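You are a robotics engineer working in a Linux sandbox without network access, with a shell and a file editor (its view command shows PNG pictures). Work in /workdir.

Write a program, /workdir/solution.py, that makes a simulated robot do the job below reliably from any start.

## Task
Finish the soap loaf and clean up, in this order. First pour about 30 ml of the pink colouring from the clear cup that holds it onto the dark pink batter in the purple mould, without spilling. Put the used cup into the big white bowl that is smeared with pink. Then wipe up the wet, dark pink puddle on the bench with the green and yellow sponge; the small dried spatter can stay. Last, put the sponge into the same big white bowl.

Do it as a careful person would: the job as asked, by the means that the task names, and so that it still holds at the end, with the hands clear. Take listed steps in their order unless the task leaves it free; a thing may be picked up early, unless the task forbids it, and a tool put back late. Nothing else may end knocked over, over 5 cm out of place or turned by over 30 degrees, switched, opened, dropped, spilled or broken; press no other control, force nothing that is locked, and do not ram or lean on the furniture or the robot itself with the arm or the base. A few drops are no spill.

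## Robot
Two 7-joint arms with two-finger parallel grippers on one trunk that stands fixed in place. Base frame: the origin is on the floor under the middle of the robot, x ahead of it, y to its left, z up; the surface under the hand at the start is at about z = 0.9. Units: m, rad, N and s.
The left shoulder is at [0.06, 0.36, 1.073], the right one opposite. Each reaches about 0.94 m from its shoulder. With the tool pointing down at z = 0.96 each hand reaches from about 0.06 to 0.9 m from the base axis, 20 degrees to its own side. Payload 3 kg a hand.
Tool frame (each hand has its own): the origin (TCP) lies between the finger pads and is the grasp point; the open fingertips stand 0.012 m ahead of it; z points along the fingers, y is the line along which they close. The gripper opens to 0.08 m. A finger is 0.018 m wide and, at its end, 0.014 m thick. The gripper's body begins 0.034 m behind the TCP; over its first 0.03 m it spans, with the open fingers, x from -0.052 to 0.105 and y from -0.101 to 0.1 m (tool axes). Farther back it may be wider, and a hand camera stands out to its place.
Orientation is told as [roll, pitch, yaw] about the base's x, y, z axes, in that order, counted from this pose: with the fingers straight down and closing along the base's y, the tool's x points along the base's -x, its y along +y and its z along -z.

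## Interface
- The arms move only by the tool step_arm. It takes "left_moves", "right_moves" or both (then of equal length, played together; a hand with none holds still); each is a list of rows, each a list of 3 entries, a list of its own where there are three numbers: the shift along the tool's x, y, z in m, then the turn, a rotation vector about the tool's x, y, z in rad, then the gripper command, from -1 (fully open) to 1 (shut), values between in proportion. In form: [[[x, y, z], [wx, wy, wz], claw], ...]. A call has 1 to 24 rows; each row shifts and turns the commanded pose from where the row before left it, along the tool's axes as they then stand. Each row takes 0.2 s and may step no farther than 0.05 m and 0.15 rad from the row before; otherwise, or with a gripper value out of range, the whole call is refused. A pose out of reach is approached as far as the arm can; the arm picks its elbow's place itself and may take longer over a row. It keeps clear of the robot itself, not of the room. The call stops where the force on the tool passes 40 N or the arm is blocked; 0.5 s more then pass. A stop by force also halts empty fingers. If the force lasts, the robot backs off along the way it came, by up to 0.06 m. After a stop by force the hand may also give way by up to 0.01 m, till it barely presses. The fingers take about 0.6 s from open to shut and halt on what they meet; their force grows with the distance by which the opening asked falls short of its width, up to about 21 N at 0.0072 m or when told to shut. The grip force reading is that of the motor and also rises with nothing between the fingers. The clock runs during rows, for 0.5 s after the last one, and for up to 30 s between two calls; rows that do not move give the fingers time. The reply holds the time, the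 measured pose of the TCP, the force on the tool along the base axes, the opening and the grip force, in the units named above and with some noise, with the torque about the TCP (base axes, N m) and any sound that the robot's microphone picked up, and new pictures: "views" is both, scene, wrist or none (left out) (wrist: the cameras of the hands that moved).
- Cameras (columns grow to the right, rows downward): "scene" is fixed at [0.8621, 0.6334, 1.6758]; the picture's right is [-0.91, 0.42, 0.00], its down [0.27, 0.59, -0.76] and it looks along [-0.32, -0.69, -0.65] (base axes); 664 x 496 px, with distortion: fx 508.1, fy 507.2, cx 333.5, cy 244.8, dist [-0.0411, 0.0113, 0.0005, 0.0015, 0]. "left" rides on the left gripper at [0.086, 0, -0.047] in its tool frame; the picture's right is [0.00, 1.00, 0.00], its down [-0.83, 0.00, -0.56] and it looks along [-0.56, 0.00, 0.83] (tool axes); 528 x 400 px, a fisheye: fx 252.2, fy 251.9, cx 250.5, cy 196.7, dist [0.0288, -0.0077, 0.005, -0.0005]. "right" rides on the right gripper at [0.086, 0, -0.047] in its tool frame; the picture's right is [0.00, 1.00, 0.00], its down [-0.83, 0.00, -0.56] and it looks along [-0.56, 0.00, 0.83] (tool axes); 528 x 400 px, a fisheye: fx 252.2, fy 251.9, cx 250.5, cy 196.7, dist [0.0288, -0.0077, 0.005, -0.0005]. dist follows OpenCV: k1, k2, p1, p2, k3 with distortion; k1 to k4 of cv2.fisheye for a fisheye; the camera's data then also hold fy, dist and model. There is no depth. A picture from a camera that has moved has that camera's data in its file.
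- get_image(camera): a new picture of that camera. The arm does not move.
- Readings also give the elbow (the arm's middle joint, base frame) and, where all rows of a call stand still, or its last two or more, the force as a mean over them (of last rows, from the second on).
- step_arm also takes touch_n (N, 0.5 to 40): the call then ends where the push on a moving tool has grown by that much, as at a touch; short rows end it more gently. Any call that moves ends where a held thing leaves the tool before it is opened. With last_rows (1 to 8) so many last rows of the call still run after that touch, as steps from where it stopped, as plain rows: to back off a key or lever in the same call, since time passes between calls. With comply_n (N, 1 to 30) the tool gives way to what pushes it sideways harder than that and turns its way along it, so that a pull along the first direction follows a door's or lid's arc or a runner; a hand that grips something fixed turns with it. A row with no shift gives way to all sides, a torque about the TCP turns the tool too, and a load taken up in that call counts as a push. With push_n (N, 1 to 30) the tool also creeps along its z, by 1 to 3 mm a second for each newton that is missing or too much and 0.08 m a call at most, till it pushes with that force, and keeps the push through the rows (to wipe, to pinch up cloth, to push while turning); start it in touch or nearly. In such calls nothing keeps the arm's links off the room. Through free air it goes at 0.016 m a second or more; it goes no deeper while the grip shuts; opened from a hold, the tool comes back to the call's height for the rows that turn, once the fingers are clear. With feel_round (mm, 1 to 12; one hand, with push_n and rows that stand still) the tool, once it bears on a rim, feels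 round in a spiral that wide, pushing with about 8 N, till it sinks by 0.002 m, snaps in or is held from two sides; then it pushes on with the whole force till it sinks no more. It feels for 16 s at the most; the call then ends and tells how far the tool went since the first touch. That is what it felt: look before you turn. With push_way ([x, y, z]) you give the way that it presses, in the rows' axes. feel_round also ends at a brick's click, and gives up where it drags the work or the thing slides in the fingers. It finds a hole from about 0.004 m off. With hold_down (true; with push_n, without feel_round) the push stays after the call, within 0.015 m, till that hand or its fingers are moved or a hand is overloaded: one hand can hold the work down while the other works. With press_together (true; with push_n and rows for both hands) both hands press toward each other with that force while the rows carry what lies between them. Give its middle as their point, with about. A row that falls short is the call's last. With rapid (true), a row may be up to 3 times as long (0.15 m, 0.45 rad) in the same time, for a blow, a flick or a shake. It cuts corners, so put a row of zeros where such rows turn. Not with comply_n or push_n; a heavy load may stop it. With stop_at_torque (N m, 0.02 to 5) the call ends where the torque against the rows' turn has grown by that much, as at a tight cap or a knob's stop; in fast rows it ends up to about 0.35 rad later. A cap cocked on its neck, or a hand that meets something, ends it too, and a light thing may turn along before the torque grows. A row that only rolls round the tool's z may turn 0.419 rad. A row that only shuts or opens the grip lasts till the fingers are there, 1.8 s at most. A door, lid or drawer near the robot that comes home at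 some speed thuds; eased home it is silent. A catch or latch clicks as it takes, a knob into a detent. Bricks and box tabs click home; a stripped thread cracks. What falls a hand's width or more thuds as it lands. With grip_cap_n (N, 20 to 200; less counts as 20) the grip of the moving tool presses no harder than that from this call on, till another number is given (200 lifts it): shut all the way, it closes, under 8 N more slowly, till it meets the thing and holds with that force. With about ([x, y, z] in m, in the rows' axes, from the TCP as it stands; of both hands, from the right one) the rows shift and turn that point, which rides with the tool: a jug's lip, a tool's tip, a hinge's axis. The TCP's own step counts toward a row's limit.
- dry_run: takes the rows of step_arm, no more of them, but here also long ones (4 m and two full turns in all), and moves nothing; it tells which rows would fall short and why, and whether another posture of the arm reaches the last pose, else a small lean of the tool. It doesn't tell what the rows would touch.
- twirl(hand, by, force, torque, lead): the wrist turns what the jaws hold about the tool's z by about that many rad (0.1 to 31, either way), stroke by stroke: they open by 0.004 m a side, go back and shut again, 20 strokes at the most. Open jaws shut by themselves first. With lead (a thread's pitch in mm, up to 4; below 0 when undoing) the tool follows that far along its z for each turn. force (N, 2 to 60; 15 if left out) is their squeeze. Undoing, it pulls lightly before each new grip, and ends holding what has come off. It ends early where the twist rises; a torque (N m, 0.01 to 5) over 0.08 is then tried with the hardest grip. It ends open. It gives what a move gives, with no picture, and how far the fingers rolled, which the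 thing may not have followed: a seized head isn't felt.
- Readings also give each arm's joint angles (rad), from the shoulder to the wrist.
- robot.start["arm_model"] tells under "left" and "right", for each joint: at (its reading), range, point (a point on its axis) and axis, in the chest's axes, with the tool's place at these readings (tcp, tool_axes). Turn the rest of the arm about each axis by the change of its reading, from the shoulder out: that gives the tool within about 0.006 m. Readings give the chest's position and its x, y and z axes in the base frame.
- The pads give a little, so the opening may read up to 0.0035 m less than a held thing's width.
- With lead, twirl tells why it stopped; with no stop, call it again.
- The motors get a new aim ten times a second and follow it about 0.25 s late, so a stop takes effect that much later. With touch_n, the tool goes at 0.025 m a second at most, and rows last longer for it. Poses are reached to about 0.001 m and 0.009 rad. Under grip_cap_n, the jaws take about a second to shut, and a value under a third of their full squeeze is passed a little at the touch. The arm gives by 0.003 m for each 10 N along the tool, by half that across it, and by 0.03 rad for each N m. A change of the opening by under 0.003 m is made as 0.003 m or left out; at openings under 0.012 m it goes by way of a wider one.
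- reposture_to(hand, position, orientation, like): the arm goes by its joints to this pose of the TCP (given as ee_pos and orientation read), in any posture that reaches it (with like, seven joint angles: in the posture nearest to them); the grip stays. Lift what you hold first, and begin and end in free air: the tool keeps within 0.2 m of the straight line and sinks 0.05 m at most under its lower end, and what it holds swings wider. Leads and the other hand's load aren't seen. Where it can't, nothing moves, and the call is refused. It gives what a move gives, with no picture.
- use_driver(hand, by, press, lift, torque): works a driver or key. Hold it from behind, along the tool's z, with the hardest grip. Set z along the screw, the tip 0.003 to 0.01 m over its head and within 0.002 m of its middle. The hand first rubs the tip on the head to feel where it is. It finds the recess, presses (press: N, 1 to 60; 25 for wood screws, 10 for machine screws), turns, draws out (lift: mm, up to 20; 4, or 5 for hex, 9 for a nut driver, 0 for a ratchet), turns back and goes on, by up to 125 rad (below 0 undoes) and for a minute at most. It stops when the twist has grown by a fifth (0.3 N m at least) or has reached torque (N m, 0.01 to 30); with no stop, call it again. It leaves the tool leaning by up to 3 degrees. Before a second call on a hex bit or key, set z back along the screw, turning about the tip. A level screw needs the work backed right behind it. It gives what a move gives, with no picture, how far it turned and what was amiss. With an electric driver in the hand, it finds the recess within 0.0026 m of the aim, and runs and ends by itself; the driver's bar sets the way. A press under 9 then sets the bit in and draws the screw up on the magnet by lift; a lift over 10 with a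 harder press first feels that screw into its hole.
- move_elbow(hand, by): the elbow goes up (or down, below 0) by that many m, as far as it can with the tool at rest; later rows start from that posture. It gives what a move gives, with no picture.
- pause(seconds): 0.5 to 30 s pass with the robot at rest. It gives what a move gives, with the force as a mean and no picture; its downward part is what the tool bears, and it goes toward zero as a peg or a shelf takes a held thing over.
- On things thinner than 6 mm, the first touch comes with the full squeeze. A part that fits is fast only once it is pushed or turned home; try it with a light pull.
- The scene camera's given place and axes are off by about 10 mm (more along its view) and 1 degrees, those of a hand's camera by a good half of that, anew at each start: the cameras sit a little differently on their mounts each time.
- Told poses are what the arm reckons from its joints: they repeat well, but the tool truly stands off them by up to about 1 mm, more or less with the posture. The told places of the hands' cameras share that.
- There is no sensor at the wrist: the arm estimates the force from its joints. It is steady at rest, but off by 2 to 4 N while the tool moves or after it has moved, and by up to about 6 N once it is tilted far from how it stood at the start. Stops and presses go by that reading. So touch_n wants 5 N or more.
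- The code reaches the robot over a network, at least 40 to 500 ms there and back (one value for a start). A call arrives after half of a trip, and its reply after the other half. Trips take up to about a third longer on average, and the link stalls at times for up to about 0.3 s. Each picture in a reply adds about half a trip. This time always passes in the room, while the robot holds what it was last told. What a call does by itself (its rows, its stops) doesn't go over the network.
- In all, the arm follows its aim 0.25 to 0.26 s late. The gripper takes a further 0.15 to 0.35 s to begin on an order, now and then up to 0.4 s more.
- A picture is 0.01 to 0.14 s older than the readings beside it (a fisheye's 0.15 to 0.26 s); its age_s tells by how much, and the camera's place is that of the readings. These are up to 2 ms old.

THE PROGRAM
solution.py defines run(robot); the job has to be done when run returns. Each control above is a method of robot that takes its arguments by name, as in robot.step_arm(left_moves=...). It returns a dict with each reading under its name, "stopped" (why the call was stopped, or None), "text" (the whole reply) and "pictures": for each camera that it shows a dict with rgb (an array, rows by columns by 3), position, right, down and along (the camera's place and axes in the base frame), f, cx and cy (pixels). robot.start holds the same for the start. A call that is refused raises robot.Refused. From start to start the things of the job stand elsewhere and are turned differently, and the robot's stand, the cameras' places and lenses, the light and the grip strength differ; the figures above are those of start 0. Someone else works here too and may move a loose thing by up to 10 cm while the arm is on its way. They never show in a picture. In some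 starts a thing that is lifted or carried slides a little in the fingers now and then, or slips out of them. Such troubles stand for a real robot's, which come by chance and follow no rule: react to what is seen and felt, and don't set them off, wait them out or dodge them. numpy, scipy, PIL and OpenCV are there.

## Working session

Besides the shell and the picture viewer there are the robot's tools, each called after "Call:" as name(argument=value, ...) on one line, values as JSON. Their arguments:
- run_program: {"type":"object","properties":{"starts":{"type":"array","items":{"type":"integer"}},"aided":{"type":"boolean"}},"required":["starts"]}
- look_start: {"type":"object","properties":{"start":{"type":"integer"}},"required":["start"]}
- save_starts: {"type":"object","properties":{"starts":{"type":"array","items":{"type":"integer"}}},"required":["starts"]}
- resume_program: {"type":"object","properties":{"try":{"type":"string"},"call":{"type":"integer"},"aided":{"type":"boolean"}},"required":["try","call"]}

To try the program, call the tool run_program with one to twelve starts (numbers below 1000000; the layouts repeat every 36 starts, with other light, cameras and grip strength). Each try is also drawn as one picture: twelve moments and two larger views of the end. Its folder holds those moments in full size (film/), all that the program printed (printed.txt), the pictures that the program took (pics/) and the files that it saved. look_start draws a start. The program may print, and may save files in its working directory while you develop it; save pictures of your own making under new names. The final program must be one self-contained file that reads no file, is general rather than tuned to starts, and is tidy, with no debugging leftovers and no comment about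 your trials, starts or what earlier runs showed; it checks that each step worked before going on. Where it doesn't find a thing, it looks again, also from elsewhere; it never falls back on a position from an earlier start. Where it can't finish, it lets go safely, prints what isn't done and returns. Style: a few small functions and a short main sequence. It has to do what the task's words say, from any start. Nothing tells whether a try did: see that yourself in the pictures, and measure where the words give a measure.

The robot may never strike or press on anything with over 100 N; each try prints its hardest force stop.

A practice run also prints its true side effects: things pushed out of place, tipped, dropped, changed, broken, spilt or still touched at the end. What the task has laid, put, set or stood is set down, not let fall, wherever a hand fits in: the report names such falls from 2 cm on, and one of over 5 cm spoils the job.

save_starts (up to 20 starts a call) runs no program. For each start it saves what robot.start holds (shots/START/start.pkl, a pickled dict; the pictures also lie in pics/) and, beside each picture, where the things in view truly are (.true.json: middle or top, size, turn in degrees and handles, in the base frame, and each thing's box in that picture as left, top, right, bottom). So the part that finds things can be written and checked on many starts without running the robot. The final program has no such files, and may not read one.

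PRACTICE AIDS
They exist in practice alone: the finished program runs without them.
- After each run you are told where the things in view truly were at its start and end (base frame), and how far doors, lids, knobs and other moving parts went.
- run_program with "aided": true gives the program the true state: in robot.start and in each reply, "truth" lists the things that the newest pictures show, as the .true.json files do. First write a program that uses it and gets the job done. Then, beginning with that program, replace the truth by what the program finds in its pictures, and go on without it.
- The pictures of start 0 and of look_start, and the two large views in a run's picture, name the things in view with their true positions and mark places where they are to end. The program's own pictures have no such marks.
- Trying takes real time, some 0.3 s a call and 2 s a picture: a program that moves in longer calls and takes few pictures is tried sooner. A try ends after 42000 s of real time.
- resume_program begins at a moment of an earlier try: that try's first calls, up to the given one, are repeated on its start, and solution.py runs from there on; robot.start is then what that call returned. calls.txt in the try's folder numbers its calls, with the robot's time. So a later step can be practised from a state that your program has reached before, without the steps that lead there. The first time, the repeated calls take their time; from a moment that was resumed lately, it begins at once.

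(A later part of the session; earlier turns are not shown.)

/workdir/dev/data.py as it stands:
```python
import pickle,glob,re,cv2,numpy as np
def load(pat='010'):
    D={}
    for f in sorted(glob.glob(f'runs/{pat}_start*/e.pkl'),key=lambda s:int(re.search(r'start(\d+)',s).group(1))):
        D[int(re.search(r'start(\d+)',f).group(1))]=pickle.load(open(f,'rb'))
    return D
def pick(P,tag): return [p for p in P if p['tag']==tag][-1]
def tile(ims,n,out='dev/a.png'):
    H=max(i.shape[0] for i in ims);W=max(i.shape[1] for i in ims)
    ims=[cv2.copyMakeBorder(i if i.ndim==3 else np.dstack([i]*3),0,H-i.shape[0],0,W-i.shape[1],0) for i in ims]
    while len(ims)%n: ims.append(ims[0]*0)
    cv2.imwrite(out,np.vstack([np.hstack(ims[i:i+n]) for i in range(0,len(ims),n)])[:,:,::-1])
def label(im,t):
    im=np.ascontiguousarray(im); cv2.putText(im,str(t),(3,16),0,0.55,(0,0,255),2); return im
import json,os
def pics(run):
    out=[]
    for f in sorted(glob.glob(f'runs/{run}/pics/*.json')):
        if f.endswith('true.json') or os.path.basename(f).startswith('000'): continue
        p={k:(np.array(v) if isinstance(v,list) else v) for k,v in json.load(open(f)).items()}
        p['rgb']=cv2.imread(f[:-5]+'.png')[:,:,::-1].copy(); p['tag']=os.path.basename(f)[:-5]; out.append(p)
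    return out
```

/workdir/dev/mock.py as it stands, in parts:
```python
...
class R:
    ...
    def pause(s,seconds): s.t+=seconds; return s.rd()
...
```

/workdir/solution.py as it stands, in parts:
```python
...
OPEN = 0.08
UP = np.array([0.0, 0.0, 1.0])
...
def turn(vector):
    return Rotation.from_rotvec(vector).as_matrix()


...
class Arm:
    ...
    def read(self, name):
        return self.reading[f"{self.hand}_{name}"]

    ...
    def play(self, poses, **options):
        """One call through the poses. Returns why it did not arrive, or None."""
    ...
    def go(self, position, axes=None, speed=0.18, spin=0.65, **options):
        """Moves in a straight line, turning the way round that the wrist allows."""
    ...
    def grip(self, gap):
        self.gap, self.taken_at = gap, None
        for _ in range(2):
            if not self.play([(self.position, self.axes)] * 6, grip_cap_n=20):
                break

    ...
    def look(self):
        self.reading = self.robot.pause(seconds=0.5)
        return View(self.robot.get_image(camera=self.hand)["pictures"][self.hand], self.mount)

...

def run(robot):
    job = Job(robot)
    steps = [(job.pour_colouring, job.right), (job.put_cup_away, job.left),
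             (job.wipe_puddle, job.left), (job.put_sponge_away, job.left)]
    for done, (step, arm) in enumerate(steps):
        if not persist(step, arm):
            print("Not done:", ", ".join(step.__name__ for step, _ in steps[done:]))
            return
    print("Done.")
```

View /workdir/dev/a.png

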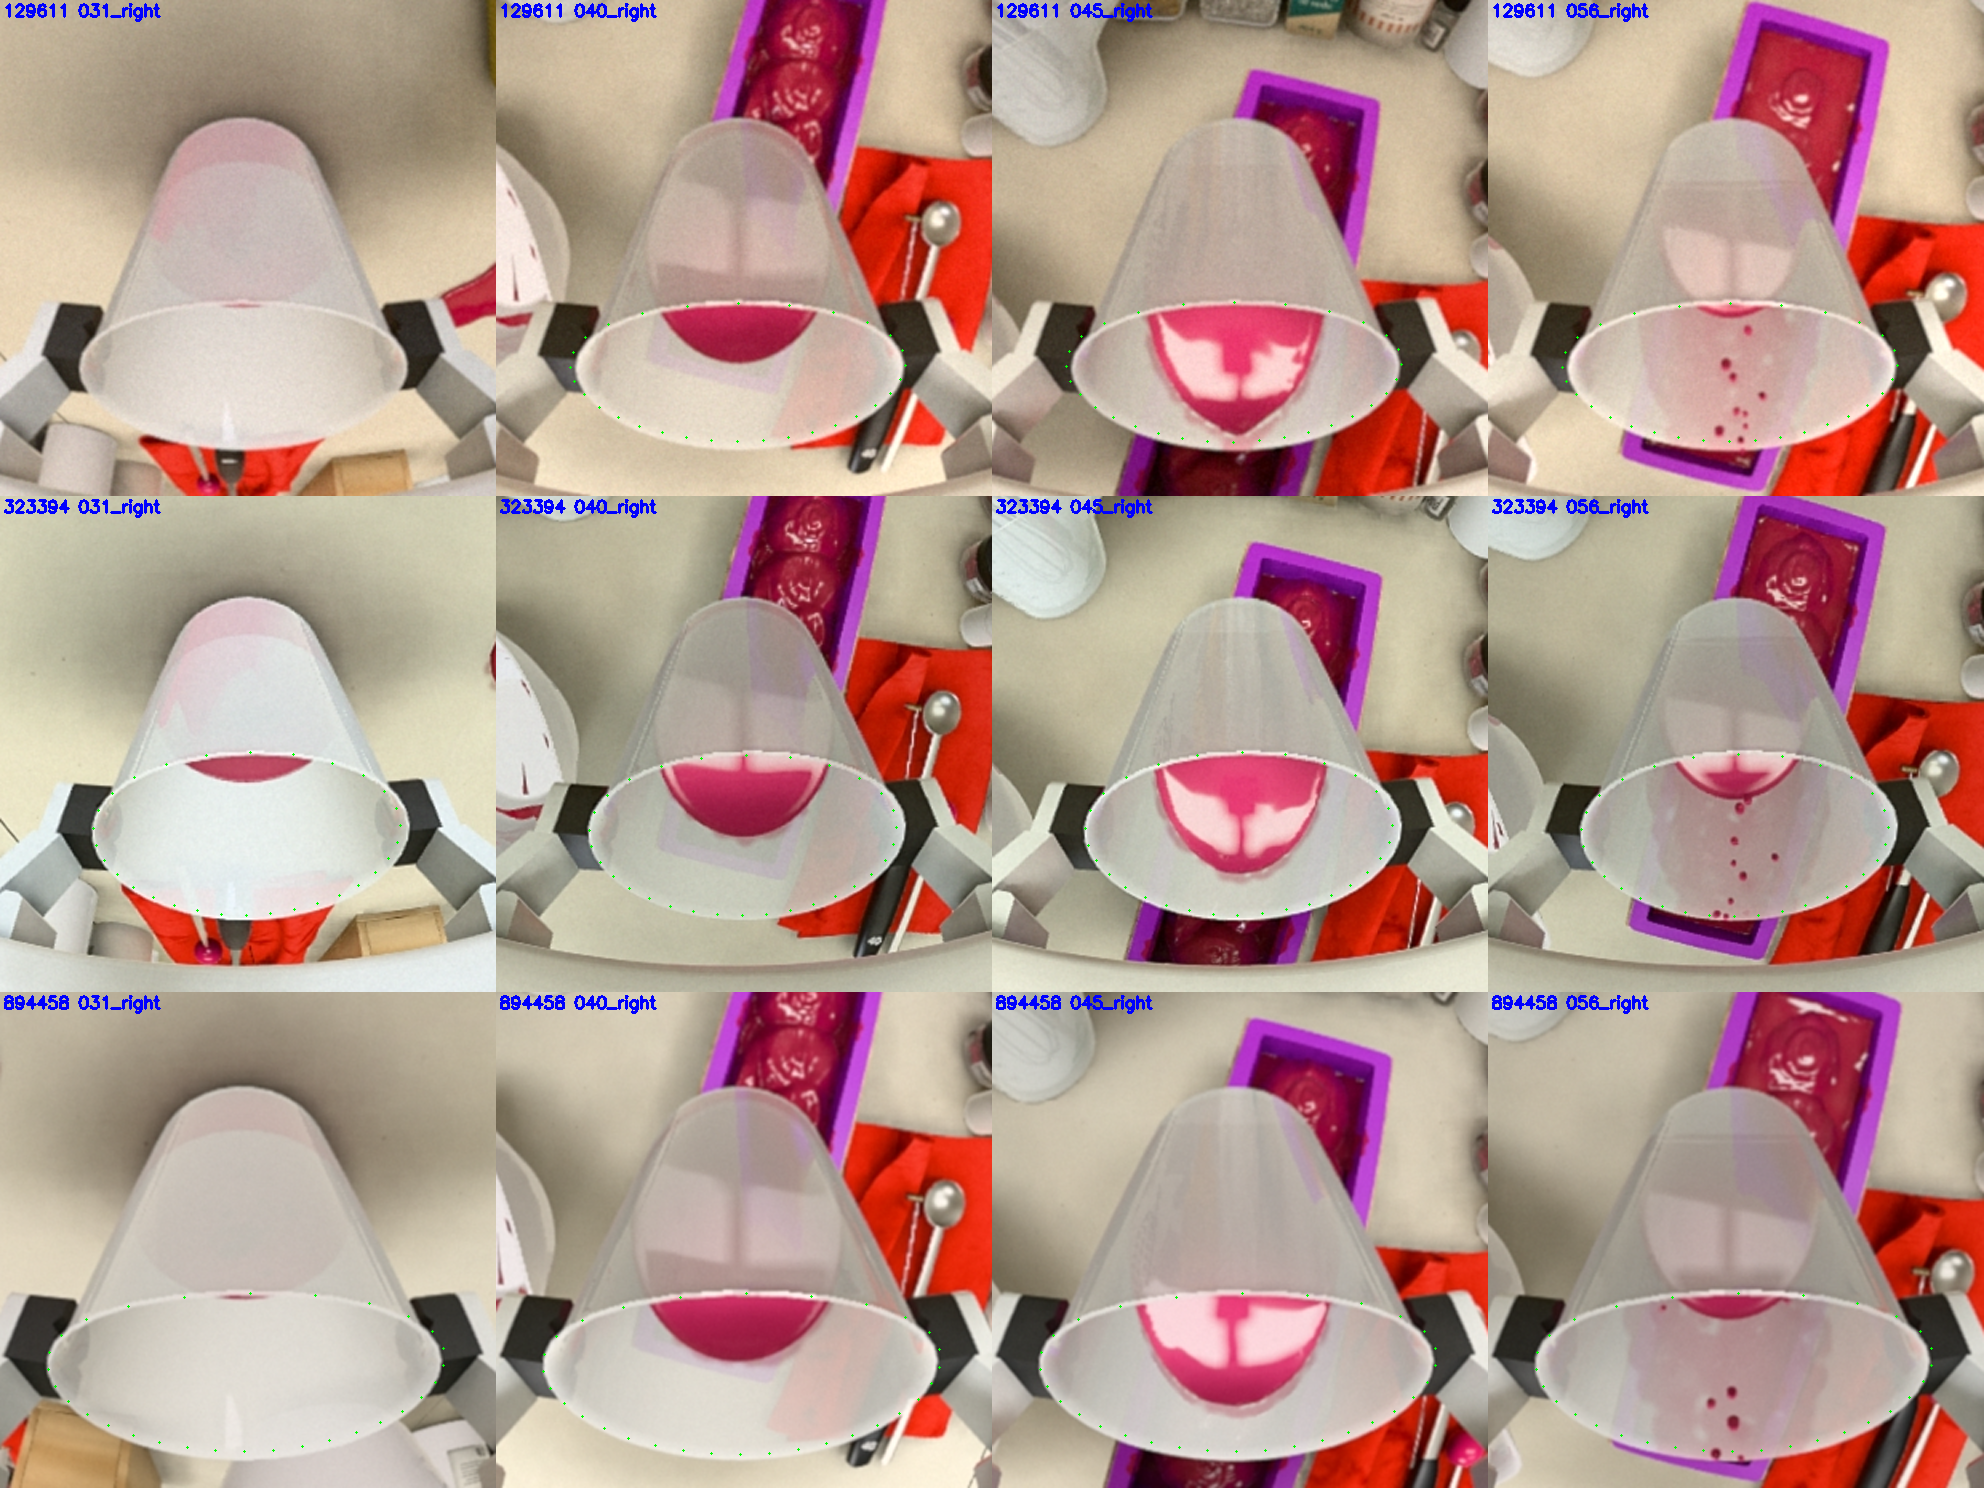

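```bash
cd /workdir && ls runs/016_start730135/ && cat runs/016_start730135/printed.txt | cut -c1-300 | head; awk '{printf "%s:%s:%s ", $1,$2,substr($4,1,1)}' runs/016_start730135/calls.txt; echo; echo; awk '{printf "%s:%s:%s ", $1,$2,substr($4,1,1)}' runs/016_start346906/calls.txt; cat dev/all.py; python dev/all.py 016_start730135
```

```text
calls.txt
film
film.png
pics
printed.txt
solution.py
Poured 28.8 ml of 72.9 ml.
Done.
1:2.8:s 2:4.5:s 3:5.6:p 4:5.8:g 5:7.8:s 6:8.9:p 7:9.0:g 8:14.9:s 9:16.0:p 10:16.2:g 11:19.7:s 12:20.9:p 13:21.1:g 14:24.6:s 15:25.7:p 16:25.8:g 17:27.4:s 18:28.6:s 19:29.7:p 20:29.9:g 21:30.9:s 22:33.0:s 23:35.6:s 24:36.7:p 25:36.9:g 26:39.0:s 27:41.0:s 28:46.5:s 29:48.5:s 30:52.4:s 31:53.5:p 32:53.7:g 33:55.8:s 34:60.0:s 35:61.2:p 36:61.4:g 37:62.5:s 38:67.9:s 39:71.0:s 40:75.6:p 41:76.5:s 42:80.0:s 43:81.1:p 44:81.2:g 45:83.1:s 46:87.0:s 47:88.1:p 48:88.2:g 49:90.4:s 50:92.3:s 51:94.3:s 52:96.3:s 53:98.0:s 54:98.8:s 55:100.5:s 56:101.7:p 57:101.8:g 58:103.8:s 59:108.0:s 60:112.5:s 61:113.6:p 62:113.8:g 63:117.3:s 64:118.4:p 65:118.6:g 66:122.1:s 67:123.2:p 68:123.4:g 69:125.2:s 70:127.8:s 71:129.0:p 72:129.1:g 73:132.3:s 74:133.6:s 75:134.8:p 76:134.9:g 77:135.9:s 78:137.8:s 79:139.7:s 80:141.5:s 81:143.2:s 82:145.4:s 83:149.1:s 84:150.2:p 85:150.4:g 86:151.8:s 87:153.7:s 88:155.3:s 89:156.4:s 90:158.7:s 91:161.0:s 92:162.8:s 93:164.6:s 94:165.7:s 95:166.9:s 96:168.0:p 97:168.2:g 98:174.2:s 99:175.2:s 100:176.4:p 101:176.5:g 102:177.5:s 103:178.7:p 104:178.8:g 105:182.9:s 106:184.0:p 107:184.1:g 108:185.6:s 109:187.2:s 110:190.9:s 111:192.7:s 112:196.4:s 113:197.9:s 114:203.3:s 115:205.6:s 116:207.1:s 117:208.3:s 118:209.8:s 119:215.2:s 120:219.5:s 121:221.0:s 122:222.7:s 123:223.9:p 124:224.0:g 125:226.4:s 126:227.8:s 127:232.1:s 128:233.6:s 129:234.8:s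 130:236.2:s 131:241.7:s 132:243.1:s 133:244.6:s 134:246.6:s 135:247.7:p 136:247.9:g 137:252.2:s 138:253.7:s 139:256.0:s 140:258.3:s 141:260.0:s 142:261.1:p 143:261.2:g 144:263.8:s 145:264.9:p 146:265.2:g 147:266.6:s 148:268.3:s 149:272.4:s 150:274.2:s 151:276.7:s 152:279.7:s 153:280.9:p 154:281.1:g 155:282.6:s 156:284.7:s 157:285.9:s 158:288.0:s 159:290.4:s 160:292.1:s 161:293.7:s 162:295.4:s 163:296.5:p 164:296.6:g 

1:2.8:s 2:4.5:s 3:5.6:p 4:5.7:g 5:7.5:s 6:8.6:p 7:8.6:g 8:14.4:s 9:15.5:p 10:15.6:g 11:18.9:s 12:19.9:p 13:20.0:g 14:23.4:s 15:24.4:p 16:24.5:g 17:26.0:s 18:27.2:s 19:28.2:p 20:28.3:g 21:29.1:s 22:31.1:s 23:33.4:s 24:34.5:p 25:34.5:g 26:36.5:s 27:38.4:s 28:43.9:s 29:45.9:s 30:49.6:s 31:50.7:p 32:50.7:g 33:52.5:s 34:56.6:s 35:57.7:p 36:57.8:g 37:58.7:s 38:64.0:s 39:67.0:s 40:71.5:p 41:72.3:s 42:75.7:s 43:76.7:p 44:76.8:g 45:78.5:s 46:82.2:s 47:83.3:p 48:83.3:g 49:86.8:s 50:88.5:s 51:90.5:s 52:92.7:s 53:94.4:s 54:95.2:s 55:96.5:s 56:97.6:p 57:97.6:g 58:99.5:s 59:103.6:s 60:106.5:s 61:107.6:p 62:107.7:g 63:111.0:s 64:112.1:p 65:112.2:g 66:115.6:s 67:116.6:p 68:116.7:g 69:118.3:s 70:120.1:s 71:121.2:p 72:121.2:g 73:123.3:s 74:124.5:s 75:125.5:p 76:125.6:g 77:126.4:s 78:128.2:s 79:130.8:s 80:132.5:s 81:134.7:s 82:136.7:s 83:137.7:p 84:137.8:g 85:139.1:s 86:140.8:s 87:142.4:s 88:143.3:s 89:145.6:s 90:147.7:s 91:149.3:s 92:151.0:s 93:152.0:s 94:153.1:s 95:154.2:p 96:154.2:g 97:160.1:s 98:160.8:s 99:161.9:p 100:161.9:g 101:162.8:s 102:163.8:p 103:163.9:g 104:166.4:s 105:167.4:p 106:167.5:g 107:168.8:s 108:170.3:s 109:174.4:s 110:176.2:s 111:177.8:s 112:179.1:s 113:184.5:s 114:186.5:s 115:187.8:s 116:189.0:s 117:190.3:s 118:195.7:s 119:199.7:s 120:201.0:s 121:202.7:s 122:203.8:p 123:203.8:g 124:208.0:s 125:209.4:s 126:211.7:s 127:213.8:s 128:215.4:s 129:216.4:p 130:216.5:g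 131:218.8:s 132:219.8:p 133:219.9:g 134:221.2:s 135:222.7:s 136:226.9:s 137:228.6:s 138:231.0:s 139:233.9:s 140:235.0:p 141:235.0:g 142:236.5:s 143:238.4:s 144:239.6:s 145:241.5:s 146:243.7:s 147:245.3:s 148:246.8:s 149:248.4:s 150:249.4:p 151:249.5:g import sys; sys.path.insert(0,'dev')
from data import *
P=pics(sys.argv[1]); a,b=(int(x) for x in sys.argv[2:4]) if len(sys.argv)>2 else (0,99)
k=0.66 if len(P[a:b])>12 else 1
tile([label(cv2.resize(p['rgb'],None,fx=k,fy=k,interpolation=cv2.INTER_AREA),p['tag']) for p in P[a:b]],6 if k<1 else 4)
```

View /workdir/dev/a.png

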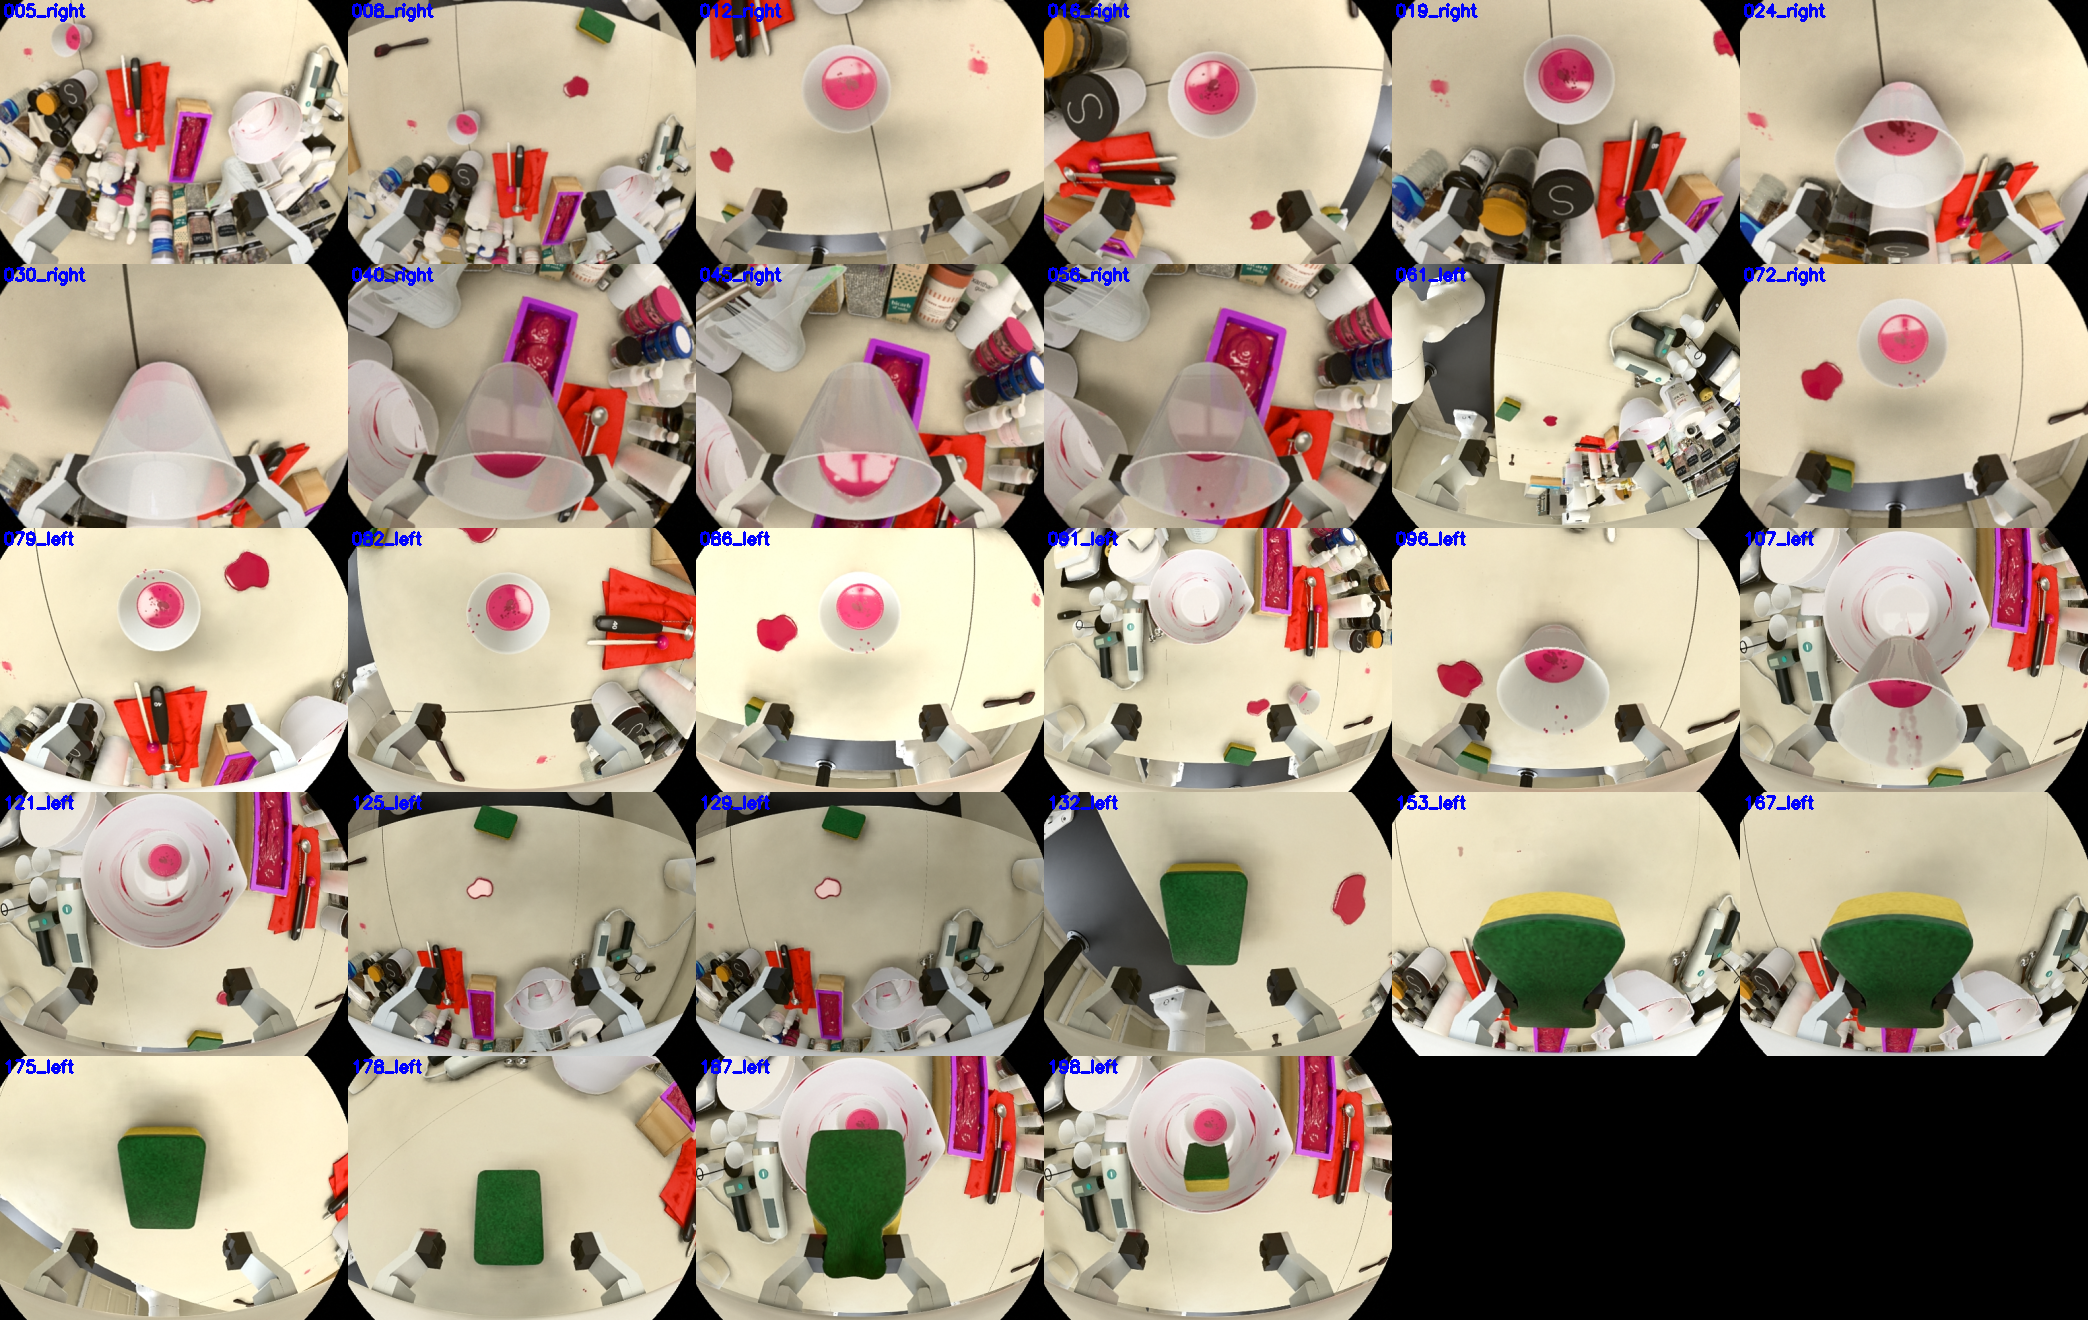

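```bash
cd /workdir && cat > dev/t23.py <<'EOF'
import sys; sys.path.insert(0,'dev')
from data import *
ims=[]
for r,a,b in ('894458',21,34),('294881',19,25),('869520',21,34):
    P=pics('016_start'+r)[a:b]
    ims+=[label(cv2.resize(p['rgb'],None,fx=.6,fy=.6,interpolation=cv2.INTER_AREA),r+' '+p['tag'][:3]) for p in P]
    while len(ims)%6: ims.append(ims[0]*0)
tile(ims,6)
EOF
python dev/t23.py; for r in 894458 294881 869520; do awk '$1>100{printf "%s:%s:%s ", $1,$2,substr($4,1,1)}' runs/016_start$r/calls.txt; echo; echo; done
```

```text
101:177.8:s 102:178.9:p 103:179.1:g 104:183.0:s 105:184.2:p 106:184.3:g 107:185.8:s 108:187.4:s 109:191.7:s 110:193.6:s 111:197.3:s 112:198.7:s 113:204.2:s 114:206.5:s 115:207.9:s 116:209.2:s 117:210.7:s 118:216.2:s 119:220.4:s 120:221.9:s 121:223.6:s 122:224.8:p 123:224.9:g 124:229.3:s 125:230.8:s 126:233.1:s 127:235.4:s 128:237.4:s 129:238.6:p 130:238.8:g 131:241.2:s 132:242.4:p 133:242.6:g 134:244.0:s 135:245.7:s 136:249.3:s 137:250.9:s 138:251.9:s 139:253.3:s 140:255.4:s 141:258.1:s 142:259.8:s 143:261.6:s 144:263.9:s 145:266.9:s 146:268.1:p 147:268.3:g 148:273.9:s 149:274.8:s 150:276.0:p 151:276.1:g 152:278.8:s 153:280.0:p 154:280.2:g 155:281.6:s 156:283.3:s 157:287.4:s 158:289.4:s 159:290.6:s 160:293.1:s 161:295.4:s 162:297.3:s 163:299.1:s 164:301.4:s 165:306.9:s 166:310.1:s 167:311.3:p 168:311.5:g 169:317.2:s 170:318.2:s 171:319.4:p 172:319.6:g 173:322.2:s 174:323.4:p 175:323.6:g 176:325.0:s 177:326.7:s 178:330.7:s 179:333.2:s 180:338.8:s 181:339.6:s 182:341.1:s 183:343.5:s 184:345.8:s 185:347.7:s 186:348.8:p 187:349.0:g 188:351.4:s 189:352.6:p 190:352.8:g 191:354.2:s 192:355.9:s 193:360.6:s 194:362.9:s 195:365.9:s 196:369.0:s 197:370.1:p 198:370.3:g 199:371.8:s 200:373.9:s 201:375.1:s 202:377.2:s 203:379.5:s 204:381.1:s 205:382.8:s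 206:384.5:s 207:385.6:p 208:385.8:g 

101:174.6:s 102:175.7:p 103:175.8:g 104:178.6:s 105:179.7:p 106:179.8:g 107:181.2:s 108:182.9:s 109:186.9:s 110:188.1:s 111:188.9:s 112:190.9:s 113:193.3:s 114:195.2:s 115:197.0:s 116:199.2:s 117:201.5:s 118:202.6:p 119:202.8:g 120:205.3:s 121:206.5:p 122:206.6:g 123:208.0:s 124:209.6:s 125:213.4:s 126:215.2:s 127:217.7:s 128:219.1:s 129:224.5:s 130:226.6:s 131:228.0:s 132:229.2:s 133:230.7:s 134:236.1:s 135:240.1:s 136:241.5:s 137:243.2:s 138:244.3:p 139:244.4:g 140:248.8:s 141:250.2:s 142:252.6:s 143:255.0:s 144:256.9:s 145:258.0:p 146:258.1:g 147:260.5:s 148:261.6:p 149:261.8:g 150:263.2:s 151:264.8:s 152:268.8:s 153:271.2:s 154:273.6:s 155:276.6:s 156:277.8:p 157:277.9:g 158:279.4:s 159:281.5:s 160:282.7:s 161:284.7:s 162:286.9:s 163:288.6:s 164:290.2:s 165:291.9:s 166:293.2:p 167:293.3:g 

101:179.5:s 102:180.6:p 103:180.7:g 104:183.3:s 105:184.4:p 106:184.6:g 107:186.0:s 108:187.6:s 109:191.8:s 110:193.7:s 111:196.3:s 112:197.7:s 113:203.1:s 114:205.2:s 115:206.6:s 116:207.8:s 117:209.3:s 118:214.7:s 119:218.7:s 120:220.3:s 121:222.7:s 122:223.8:p 123:223.9:g 124:228.3:s 125:229.8:s 126:231.9:s 127:234.4:s 128:236.0:s 129:237.1:p 130:237.3:g 131:239.8:s 132:240.9:p 133:241.0:g 134:242.4:s 135:244.0:s 136:248.4:s 137:250.7:s 138:251.9:s 139:254.0:s 140:257.0:s 141:258.6:s 142:260.5:s 143:262.7:s 144:265.9:s 145:267.0:p 146:267.1:g 147:272.8:s 148:273.6:s 149:274.7:p 150:274.9:g 151:277.2:s 152:278.4:p 153:278.5:g 154:279.9:s 155:281.5:s 156:285.6:s 157:287.4:s 158:292.9:s 159:294.4:s 160:296.8:s 161:299.0:s 162:300.9:s 163:302.0:p 164:302.1:g 165:304.5:s 166:305.6:p 167:305.8:g 168:307.2:s 169:308.8:s 170:313.0:s 171:314.9:s 172:317.4:s 173:320.6:s 174:321.8:p 175:321.9:g 176:323.4:s 177:325.5:s 178:326.7:s 179:328.8:s 180:331.0:s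 181:332.6:s 182:334.2:s 183:335.9:s 184:337.0:p 185:337.1:g 
```

View /workdir/dev/a.png

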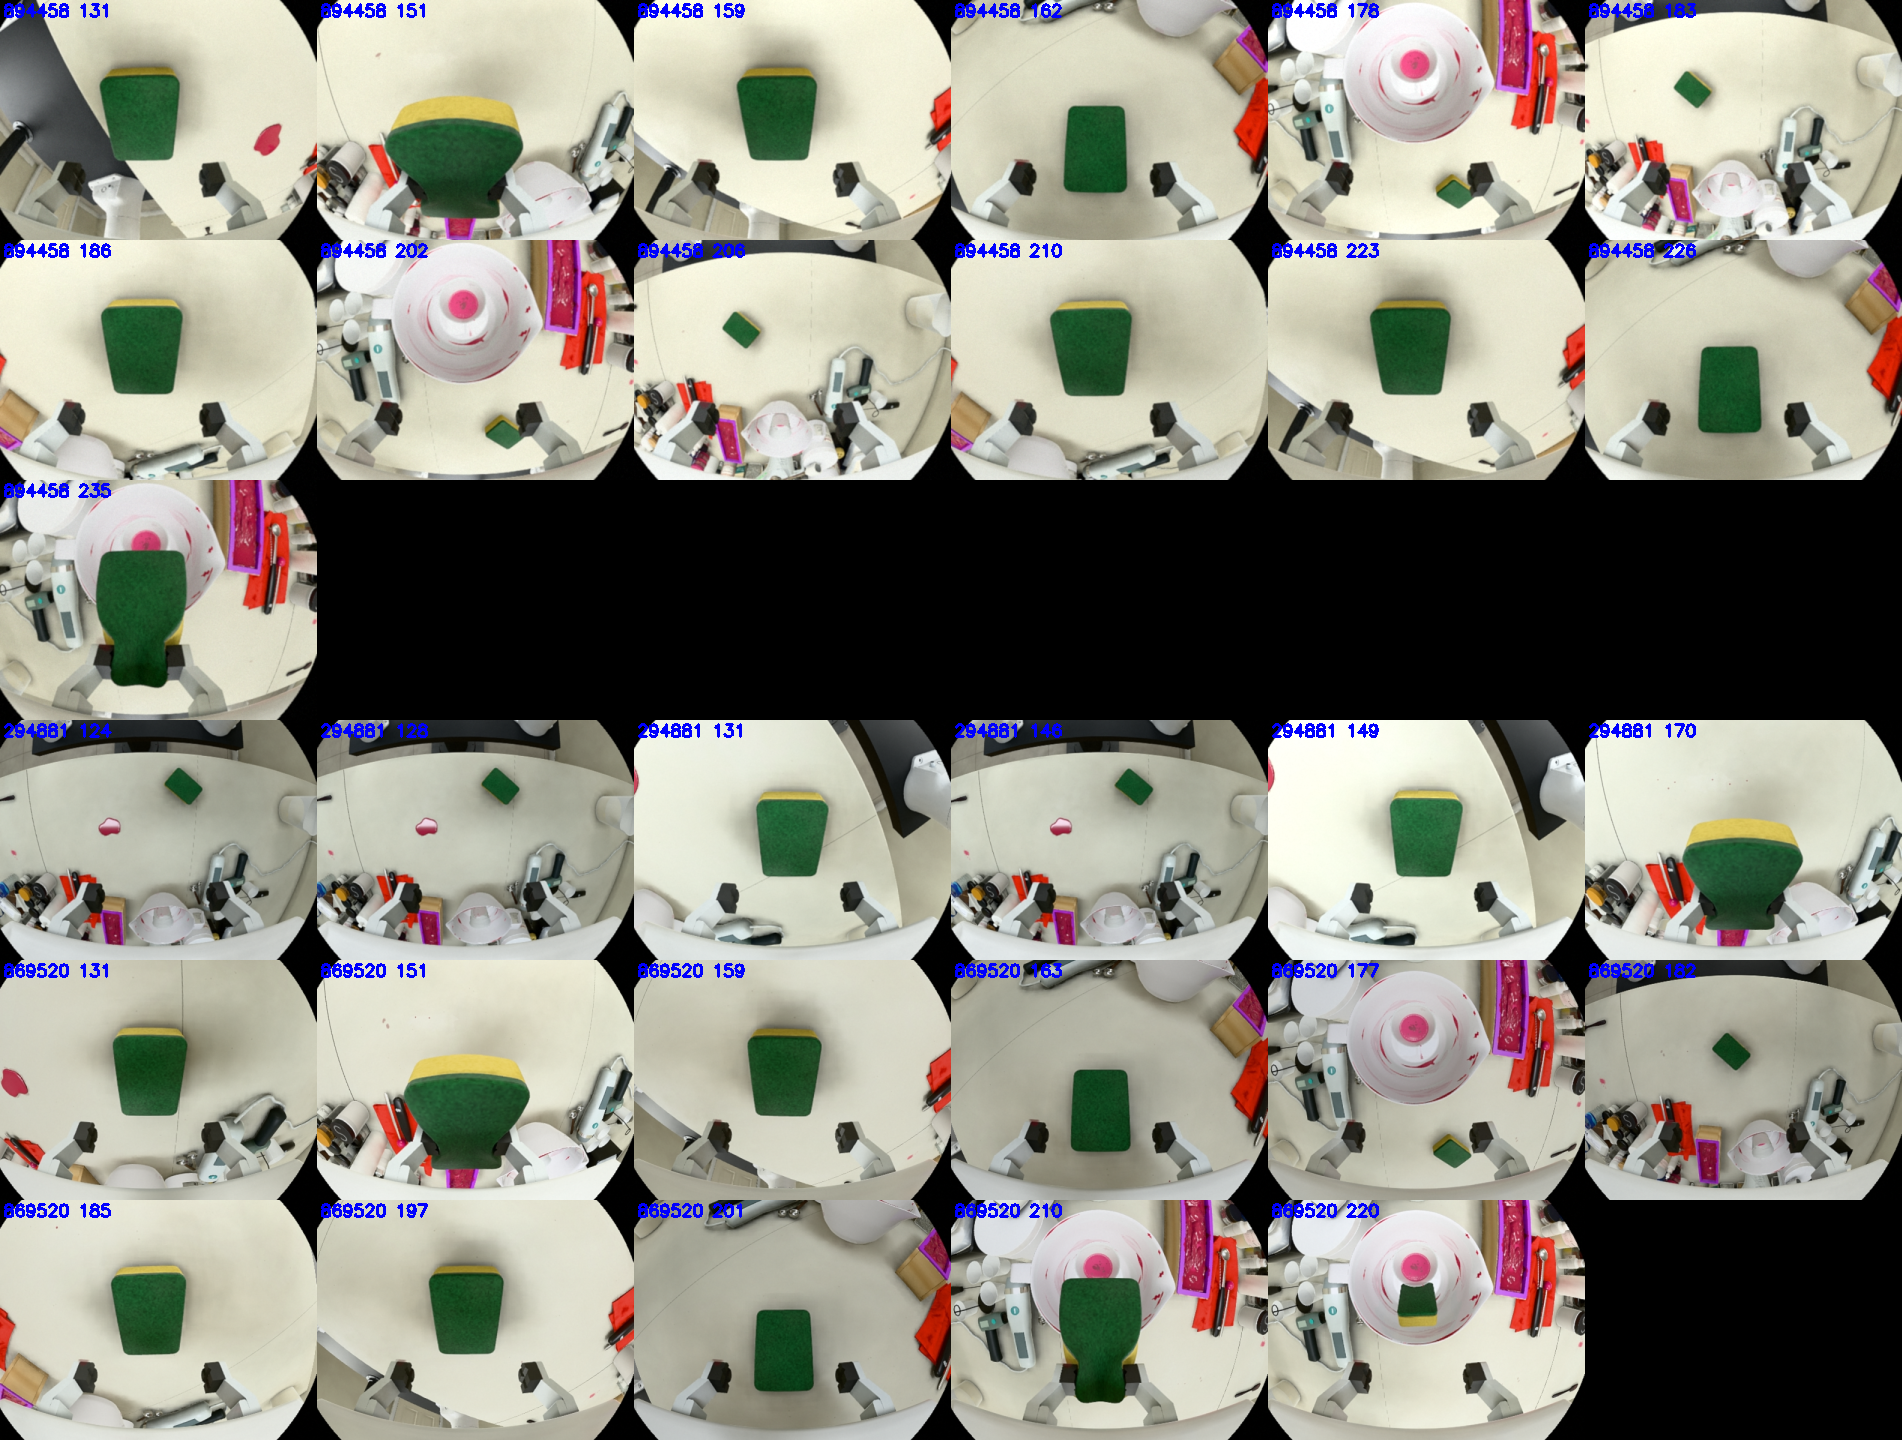

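```bash
cd /workdir && cp solution.py dev/solution_v3.py && python - <<'EOF'
s=open('solution.py').read()
s=s[:s.index('def run(robot):')]+'''
def show(arm, tag):
    r = arm.reading
    print(tag, 't %.1f' % r['t'], 'pos', np.round(arm.read('ee_pos'), 4), 'F', arm.read('force'), 'gap', arm.read('finger_gap'), 'grip', arm.read('gripper_force'), r['stopped'])

def run(robot):
    L, R = Arm(robot, 'left'), Arm(robot, 'right')
    if R.position[2] < 1.0:
        p0, a0 = R.position.copy(), R.axes.copy()
        for dz, tilt, dx in (0, 0, 0), (0.004, 0, 0), (-0.003, 0, 0), (0, 0.1, 0), (0, -0.1, 0), (0.003, -0.05, 0), (0, 0.2, 0), (0, 0, 0.002):
            R.go(p0 + [dx, 0, dz], a0 @ turn([0, tilt, 0]), speed=0.03, spin=0.2)
            R.grip(0.064); show(R, (dz, tilt, dx)); R.look()
            R.grip(OPEN)
        return
    show(L, 'start')
    L.gap = 0.03 if L.axes[2, 2] > -0.8 else 0.064
    why = L.play([(L.position, L.axes)] * 6, grip_cap_n=20); show(L, 'grip'); print(L.reading['text'])
    if why:
        L.look(); show(L, 'look')
        L.play([(L.position, L.axes)] * 6, grip_cap_n=20); show(L, 'grip2')
    top = L.position + 0.05 * UP
    for k in range(3):
        try:
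            L.go(top, speed=0.05); show(L, 'lift'); break
        except Trouble as t:
            show(L, 'lift stopped'); L.look(); show(L, 'look')
    L.look(); show(L, 'end')
    L.reading = robot.pause(seconds=3); show(L, 'later')
'''
open('solution.py','w').write(s)
EOF
```

```text
(no output)
```

Call:
resume_program(try="016_start129611", call=22)

```text
start 129611: the program ran to its end; ended at 96 s after 40 calls; force stops 0; side effects: sponge was laid on the spill, not wiped over it; picture: runs/017_start129611/film.png
truly, at the start (base frame, m): colour cup middle [0.426, -0.236, 0.939], turned 1.0 degrees; purple soap mould middle [0.893, -0.117, 0.943], turned -94.0 degrees; batter bowl middle [0.797, 0.089, 0.962], turned -96.0 degrees; sponge middle [0.342, -0.114, 0.916]; jar lid middle [0.714, -0.385, 0.983], turned -90.0 degrees; jar lid middle [0.725, -0.449, 1.009], turned -90.0 degrees; bottle cap middle [0.811, -0.355, 1.057], turned 0.0 degrees; jar lid middle [0.726, -0.448, 0.973], turned 80.0 degrees
truly, at the end (base frame, m): colour cup middle [0.427, -0.235, 0.939], turned 0.0 degrees; purple soap mould middle [0.893, -0.117, 0.943], turned -94.0 degrees; batter bowl middle [0.797, 0.089, 0.962], turned -96.0 degrees; sponge middle [0.342, -0.114, 0.916]; batter jug middle [0.415, 0.57, 0.98], turned -70.0 degrees; batter scoop middle [0.778, -0.249, 0.914], turned -1.0 degrees; jar lid middle [0.714, -0.385, 0.983], turned -90.0 degrees; sugar jar middle [0.714, -0.385, 0.943], turned -90.0 degrees; pink ball tool middle [0.733, -0.275, 0.917], turned 2.0 degrees; jar lid middle [0.726, -0.448, 0.973], turned 80.0 degrees; umber oxide jar middle [0.726, -0.448, 0.938], turned 80.0 degrees; jar lid middle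 [0.725, -0.449, 1.009], turned -90.0 degrees; black spatula middle [0.37, -0.598, 0.905], turned -90.0 degrees; red cloth middle [0.806, -0.246, 0.906], its own corners [[0.671, -0.187, 0.902], [0.683, -0.167, 0.902], [0.916, -0.205, 0.947], [0.924, -0.175, 0.902]], 48% lying open; jar lid middle [0.78, -0.407, 0.951], turned -162.0 degrees; white mica jar middle [0.78, -0.407, 0.927], turned -162.0 degrees
truly, parts that move: scoop release wire turns from 0 (shut) to 2 (open) degrees: -0 at the start, -0 to -0 on the way, -0 at the end
(0, 0, 0) t 37.6 pos [ 0.4238 -0.236   0.9702] F [0.8, 0.4, 0.3] gap 0.069 grip 17.0 None
(0.004, 0, 0) t 45.1 pos [ 0.4246 -0.2355  0.9744] F [-0.4, 0.2, -0.9] gap 0.0688 grip 17.2 None
(-0.003, 0, 0) t 52.4 pos [ 0.4243 -0.2358  0.9669] F [-1.0, 0.9, -1.1] gap 0.0685 grip 17.7 None
(0, 0.1, 0) t 59.6 pos [ 0.4241 -0.2355  0.9706] F [-0.5, -0.6, 0.5] gap 0.0693 grip 17.3 None
(0, -0.1, 0) t 67.8 pos [ 0.4238 -0.2354  0.9708] F [0.8, -0.5, 3.2] gap 0.0693 grip 17.9 None
(0.003, -0.05, 0) t 75.2 pos [ 0.4238 -0.2357  0.9737] F [-0.8, -0.2, 0.9] gap 0.0688 grip 16.9 None
(0, 0.2, 0) t 83.6 pos [ 0.424 -0.236  0.971] F [0.5, 0.4, 1.1] gap 0.0693 grip 17.3 None
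(0, 0, 0.002) t 92.3 pos [ 0.4258 -0.2355  0.9703] F [-0.5, 0.4, -0.1] gap 0.069 grip 17.7 None
```

Call:
resume_program(try="016_start730135", call=78)

```text
start 730135: the program ran to its end; ended at 150 s after 8 calls; force stops 1, the hardest at 40 N; side effects: colour cup is still touched; sponge was laid on the spill, not wiped over it; picture: runs/018_start730135/film.png
truly, at the start (base frame, m): colour cup middle [0.545, -0.282, 0.939], turned 25.0 degrees; purple soap mould middle [0.842, -0.017, 0.943], turned -94.0 degrees; batter bowl middle [0.747, 0.189, 0.962], turned -96.0 degrees; sponge middle [0.28, 0.045, 0.916]; bottle cap middle [0.761, -0.255, 1.057], turned 0.0 degrees; jar lid middle [0.675, -0.349, 1.009], turned -90.0 degrees; jar lid middle [0.664, -0.285, 0.983], turned -90.0 degrees; gold mica jar middle [0.675, -0.349, 0.995], turned -90.0 degrees; jar lid middle [0.676, -0.348, 0.973], turned 80.0 degrees; jar lid middle [0.838, 0.3, 1.047], turned -120.0 degrees; blender button middle [0.688, 0.345, 0.953], slid to -0.0 (shut 0.0, open 0.002); jar lid middle [0.731, -0.363, 0.993], turned -88.0 degrees; sugar jar middle [0.664, -0.285, 0.943], turned -90.0 degrees; lotion base bottle middle [0.761, -0.255, 0.981], turned 0.0 degrees; bottle cap middle [0.691, -0.519, 1.093], turned -60.0 degrees; jar lid middle [0.677, -0.417, 0.973], turned -125.0 degrees
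truly, at the end (base frame, m): colour cup middle [0.49, -0.127, 0.989], turned -143.0 degrees; purple soap mould middle [0.842, -0.017, 0.943], turned -94.0 degrees; batter bowl middle [0.747, 0.189, 0.962], turned -96.0 degrees; sponge middle [0.28, 0.045, 0.916]; batter scoop middle [0.728, -0.149, 0.914], turned -1.0 degrees; jar lid middle [0.664, -0.285, 0.983], turned -90.0 degrees; sugar jar middle [0.664, -0.285, 0.943], turned -90.0 degrees; pink ball tool middle [0.683, -0.176, 0.917], turned 2.0 degrees; jar lid middle [0.675, -0.349, 1.009], turned -90.0 degrees; gold mica jar middle [0.675, -0.349, 0.995], turned -90.0 degrees; red cloth middle [0.756, -0.146, 0.906], its own corners [[0.621, -0.087, 0.902], [0.633, -0.067, 0.902], [0.866, -0.105, 0.947], [0.874, -0.075, 0.902]], 48% lying open; jar lid middle [0.676, -0.348, 0.973], turned 80.0 degrees; bottle cap middle [0.761, -0.255, 1.057], turned 0.0 degrees; umber oxide jar middle [0.676, -0.348, 0.938], turned 80.0 degrees; lotion base bottle middle [0.761, -0.255, 0.981], turned 0.0 degrees; jar lid middle [0.73, -0.307, 0.951], turned -162.0 degrees
truly, parts that move: blender button slides from 0 (shut) to 2 (open) mm: -0 at the start, -0 to -0 on the way, -0 at the end; mister head slides from 0 (shut) to 7 (open) mm: -0 at the start, -0 to -0 on the way, -0 at the end; scoop release wire turns from 0 (shut) to 2 (open) degrees: -0 at the start, -0 to -0 on the way, -0 at the end; pump head slides from 0 (shut) to 7 (open) mm: -0 at the start, -0 to -0 on the way, -0 at the end; thermometer button slides from 0 (shut) to 2 (open) mm: -0 at the start, -0 to -0 on the way, -0 at the end
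start t 137.8 pos [ 0.4895 -0.1272  0.9721] F [0.2, 0.2, 0.3] gap 0.0801 grip 0.0 None
grip t 139.7 pos [ 0.4894 -0.1271  0.9734] F [1.1, -1.2, 0.0] gap 0.0714 grip 18.0 stopped in row 4 (left hand): the force on the tool passed its limit at 40 N (the readings are from after the stop); the commanded pose is now the measured one
t: 139.7
left_ee_pos: [0.4894, -0.1271, 0.9734]
left_orientation: [-0.005, 0.141, -3.14]
left_force: [1.1, -1.2, 0.0]
left_mean force: [0.43, 0.16, 0.78]
left_ft_torque: [0.01, 0.18, -0.1]
left_finger_gap: 0.0714
left_gripper_force: 18.0
left_joint angles: [0.148, 0.504, 0.817, 1.834, -0.597, 0.944, -1.901]
left_elbow: [0.251, 0.271, 1.3218]
right_ee_pos: [0.35, -0.4493, 1.2494]
right_orientation: [0.009, -0.204, 1.297]
right_force: [1.3, 0.0, 1.3]
right_mean force: [1.29, -0.04, 1.34]
right_ft_torque: [-0.09, 0.11, 0.03]
right_finger_gap: 0.0801
right_gripper_force: 0.1
right_joint angles: [-0.169, -0.782, -0.169, 2.302, 0.086, 1.627, -1.581]
right_elbow: [-0.105, -0.346, 1.3541]
left joints allow a turn about the tool's z of: [1.92, -4.189]
chest position: [-0.0, -0.0001, 1.0731]
chest axes: [[1.0, 0.0, 0.0], [0.0, 1.0, 0.0], [0.0, 0.0, 1.0]]
stops so far: 1, the hardest at 40 N
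stopped in row 4 (left hand): the force on the tool passed its limit at 40 N (the readings are from after the stop); the commanded pose is now the measured one
look t 140.8 pos [ 0.4895 -0.1271  0.9725] F [-0.1, 0.3, 1.0] gap 0.0708 grip 20.5 None
grip2 t 142.9 pos [ 0.4894 -0.1271  0.9725] F [-0.2, 0.5, 0.6] gap 0.0708 grip 20.7 None
lift t 144.8 pos [ 0.4902 -0.1273  1.0228] F [0.7, 0.9, -2.6] gap 0.0708 grip 20.8 None
end t 145.9 pos [ 0.4892 -0.1271  1.0228] F [0.7, 0.0, -2.4] gap 0.0708 grip 20.4 None
later t 149.8 pos [ 0.4892 -0.1271  1.0228] F [0.6, 0.2, -2.3] gap 0.0708 grip 20.5 None
```

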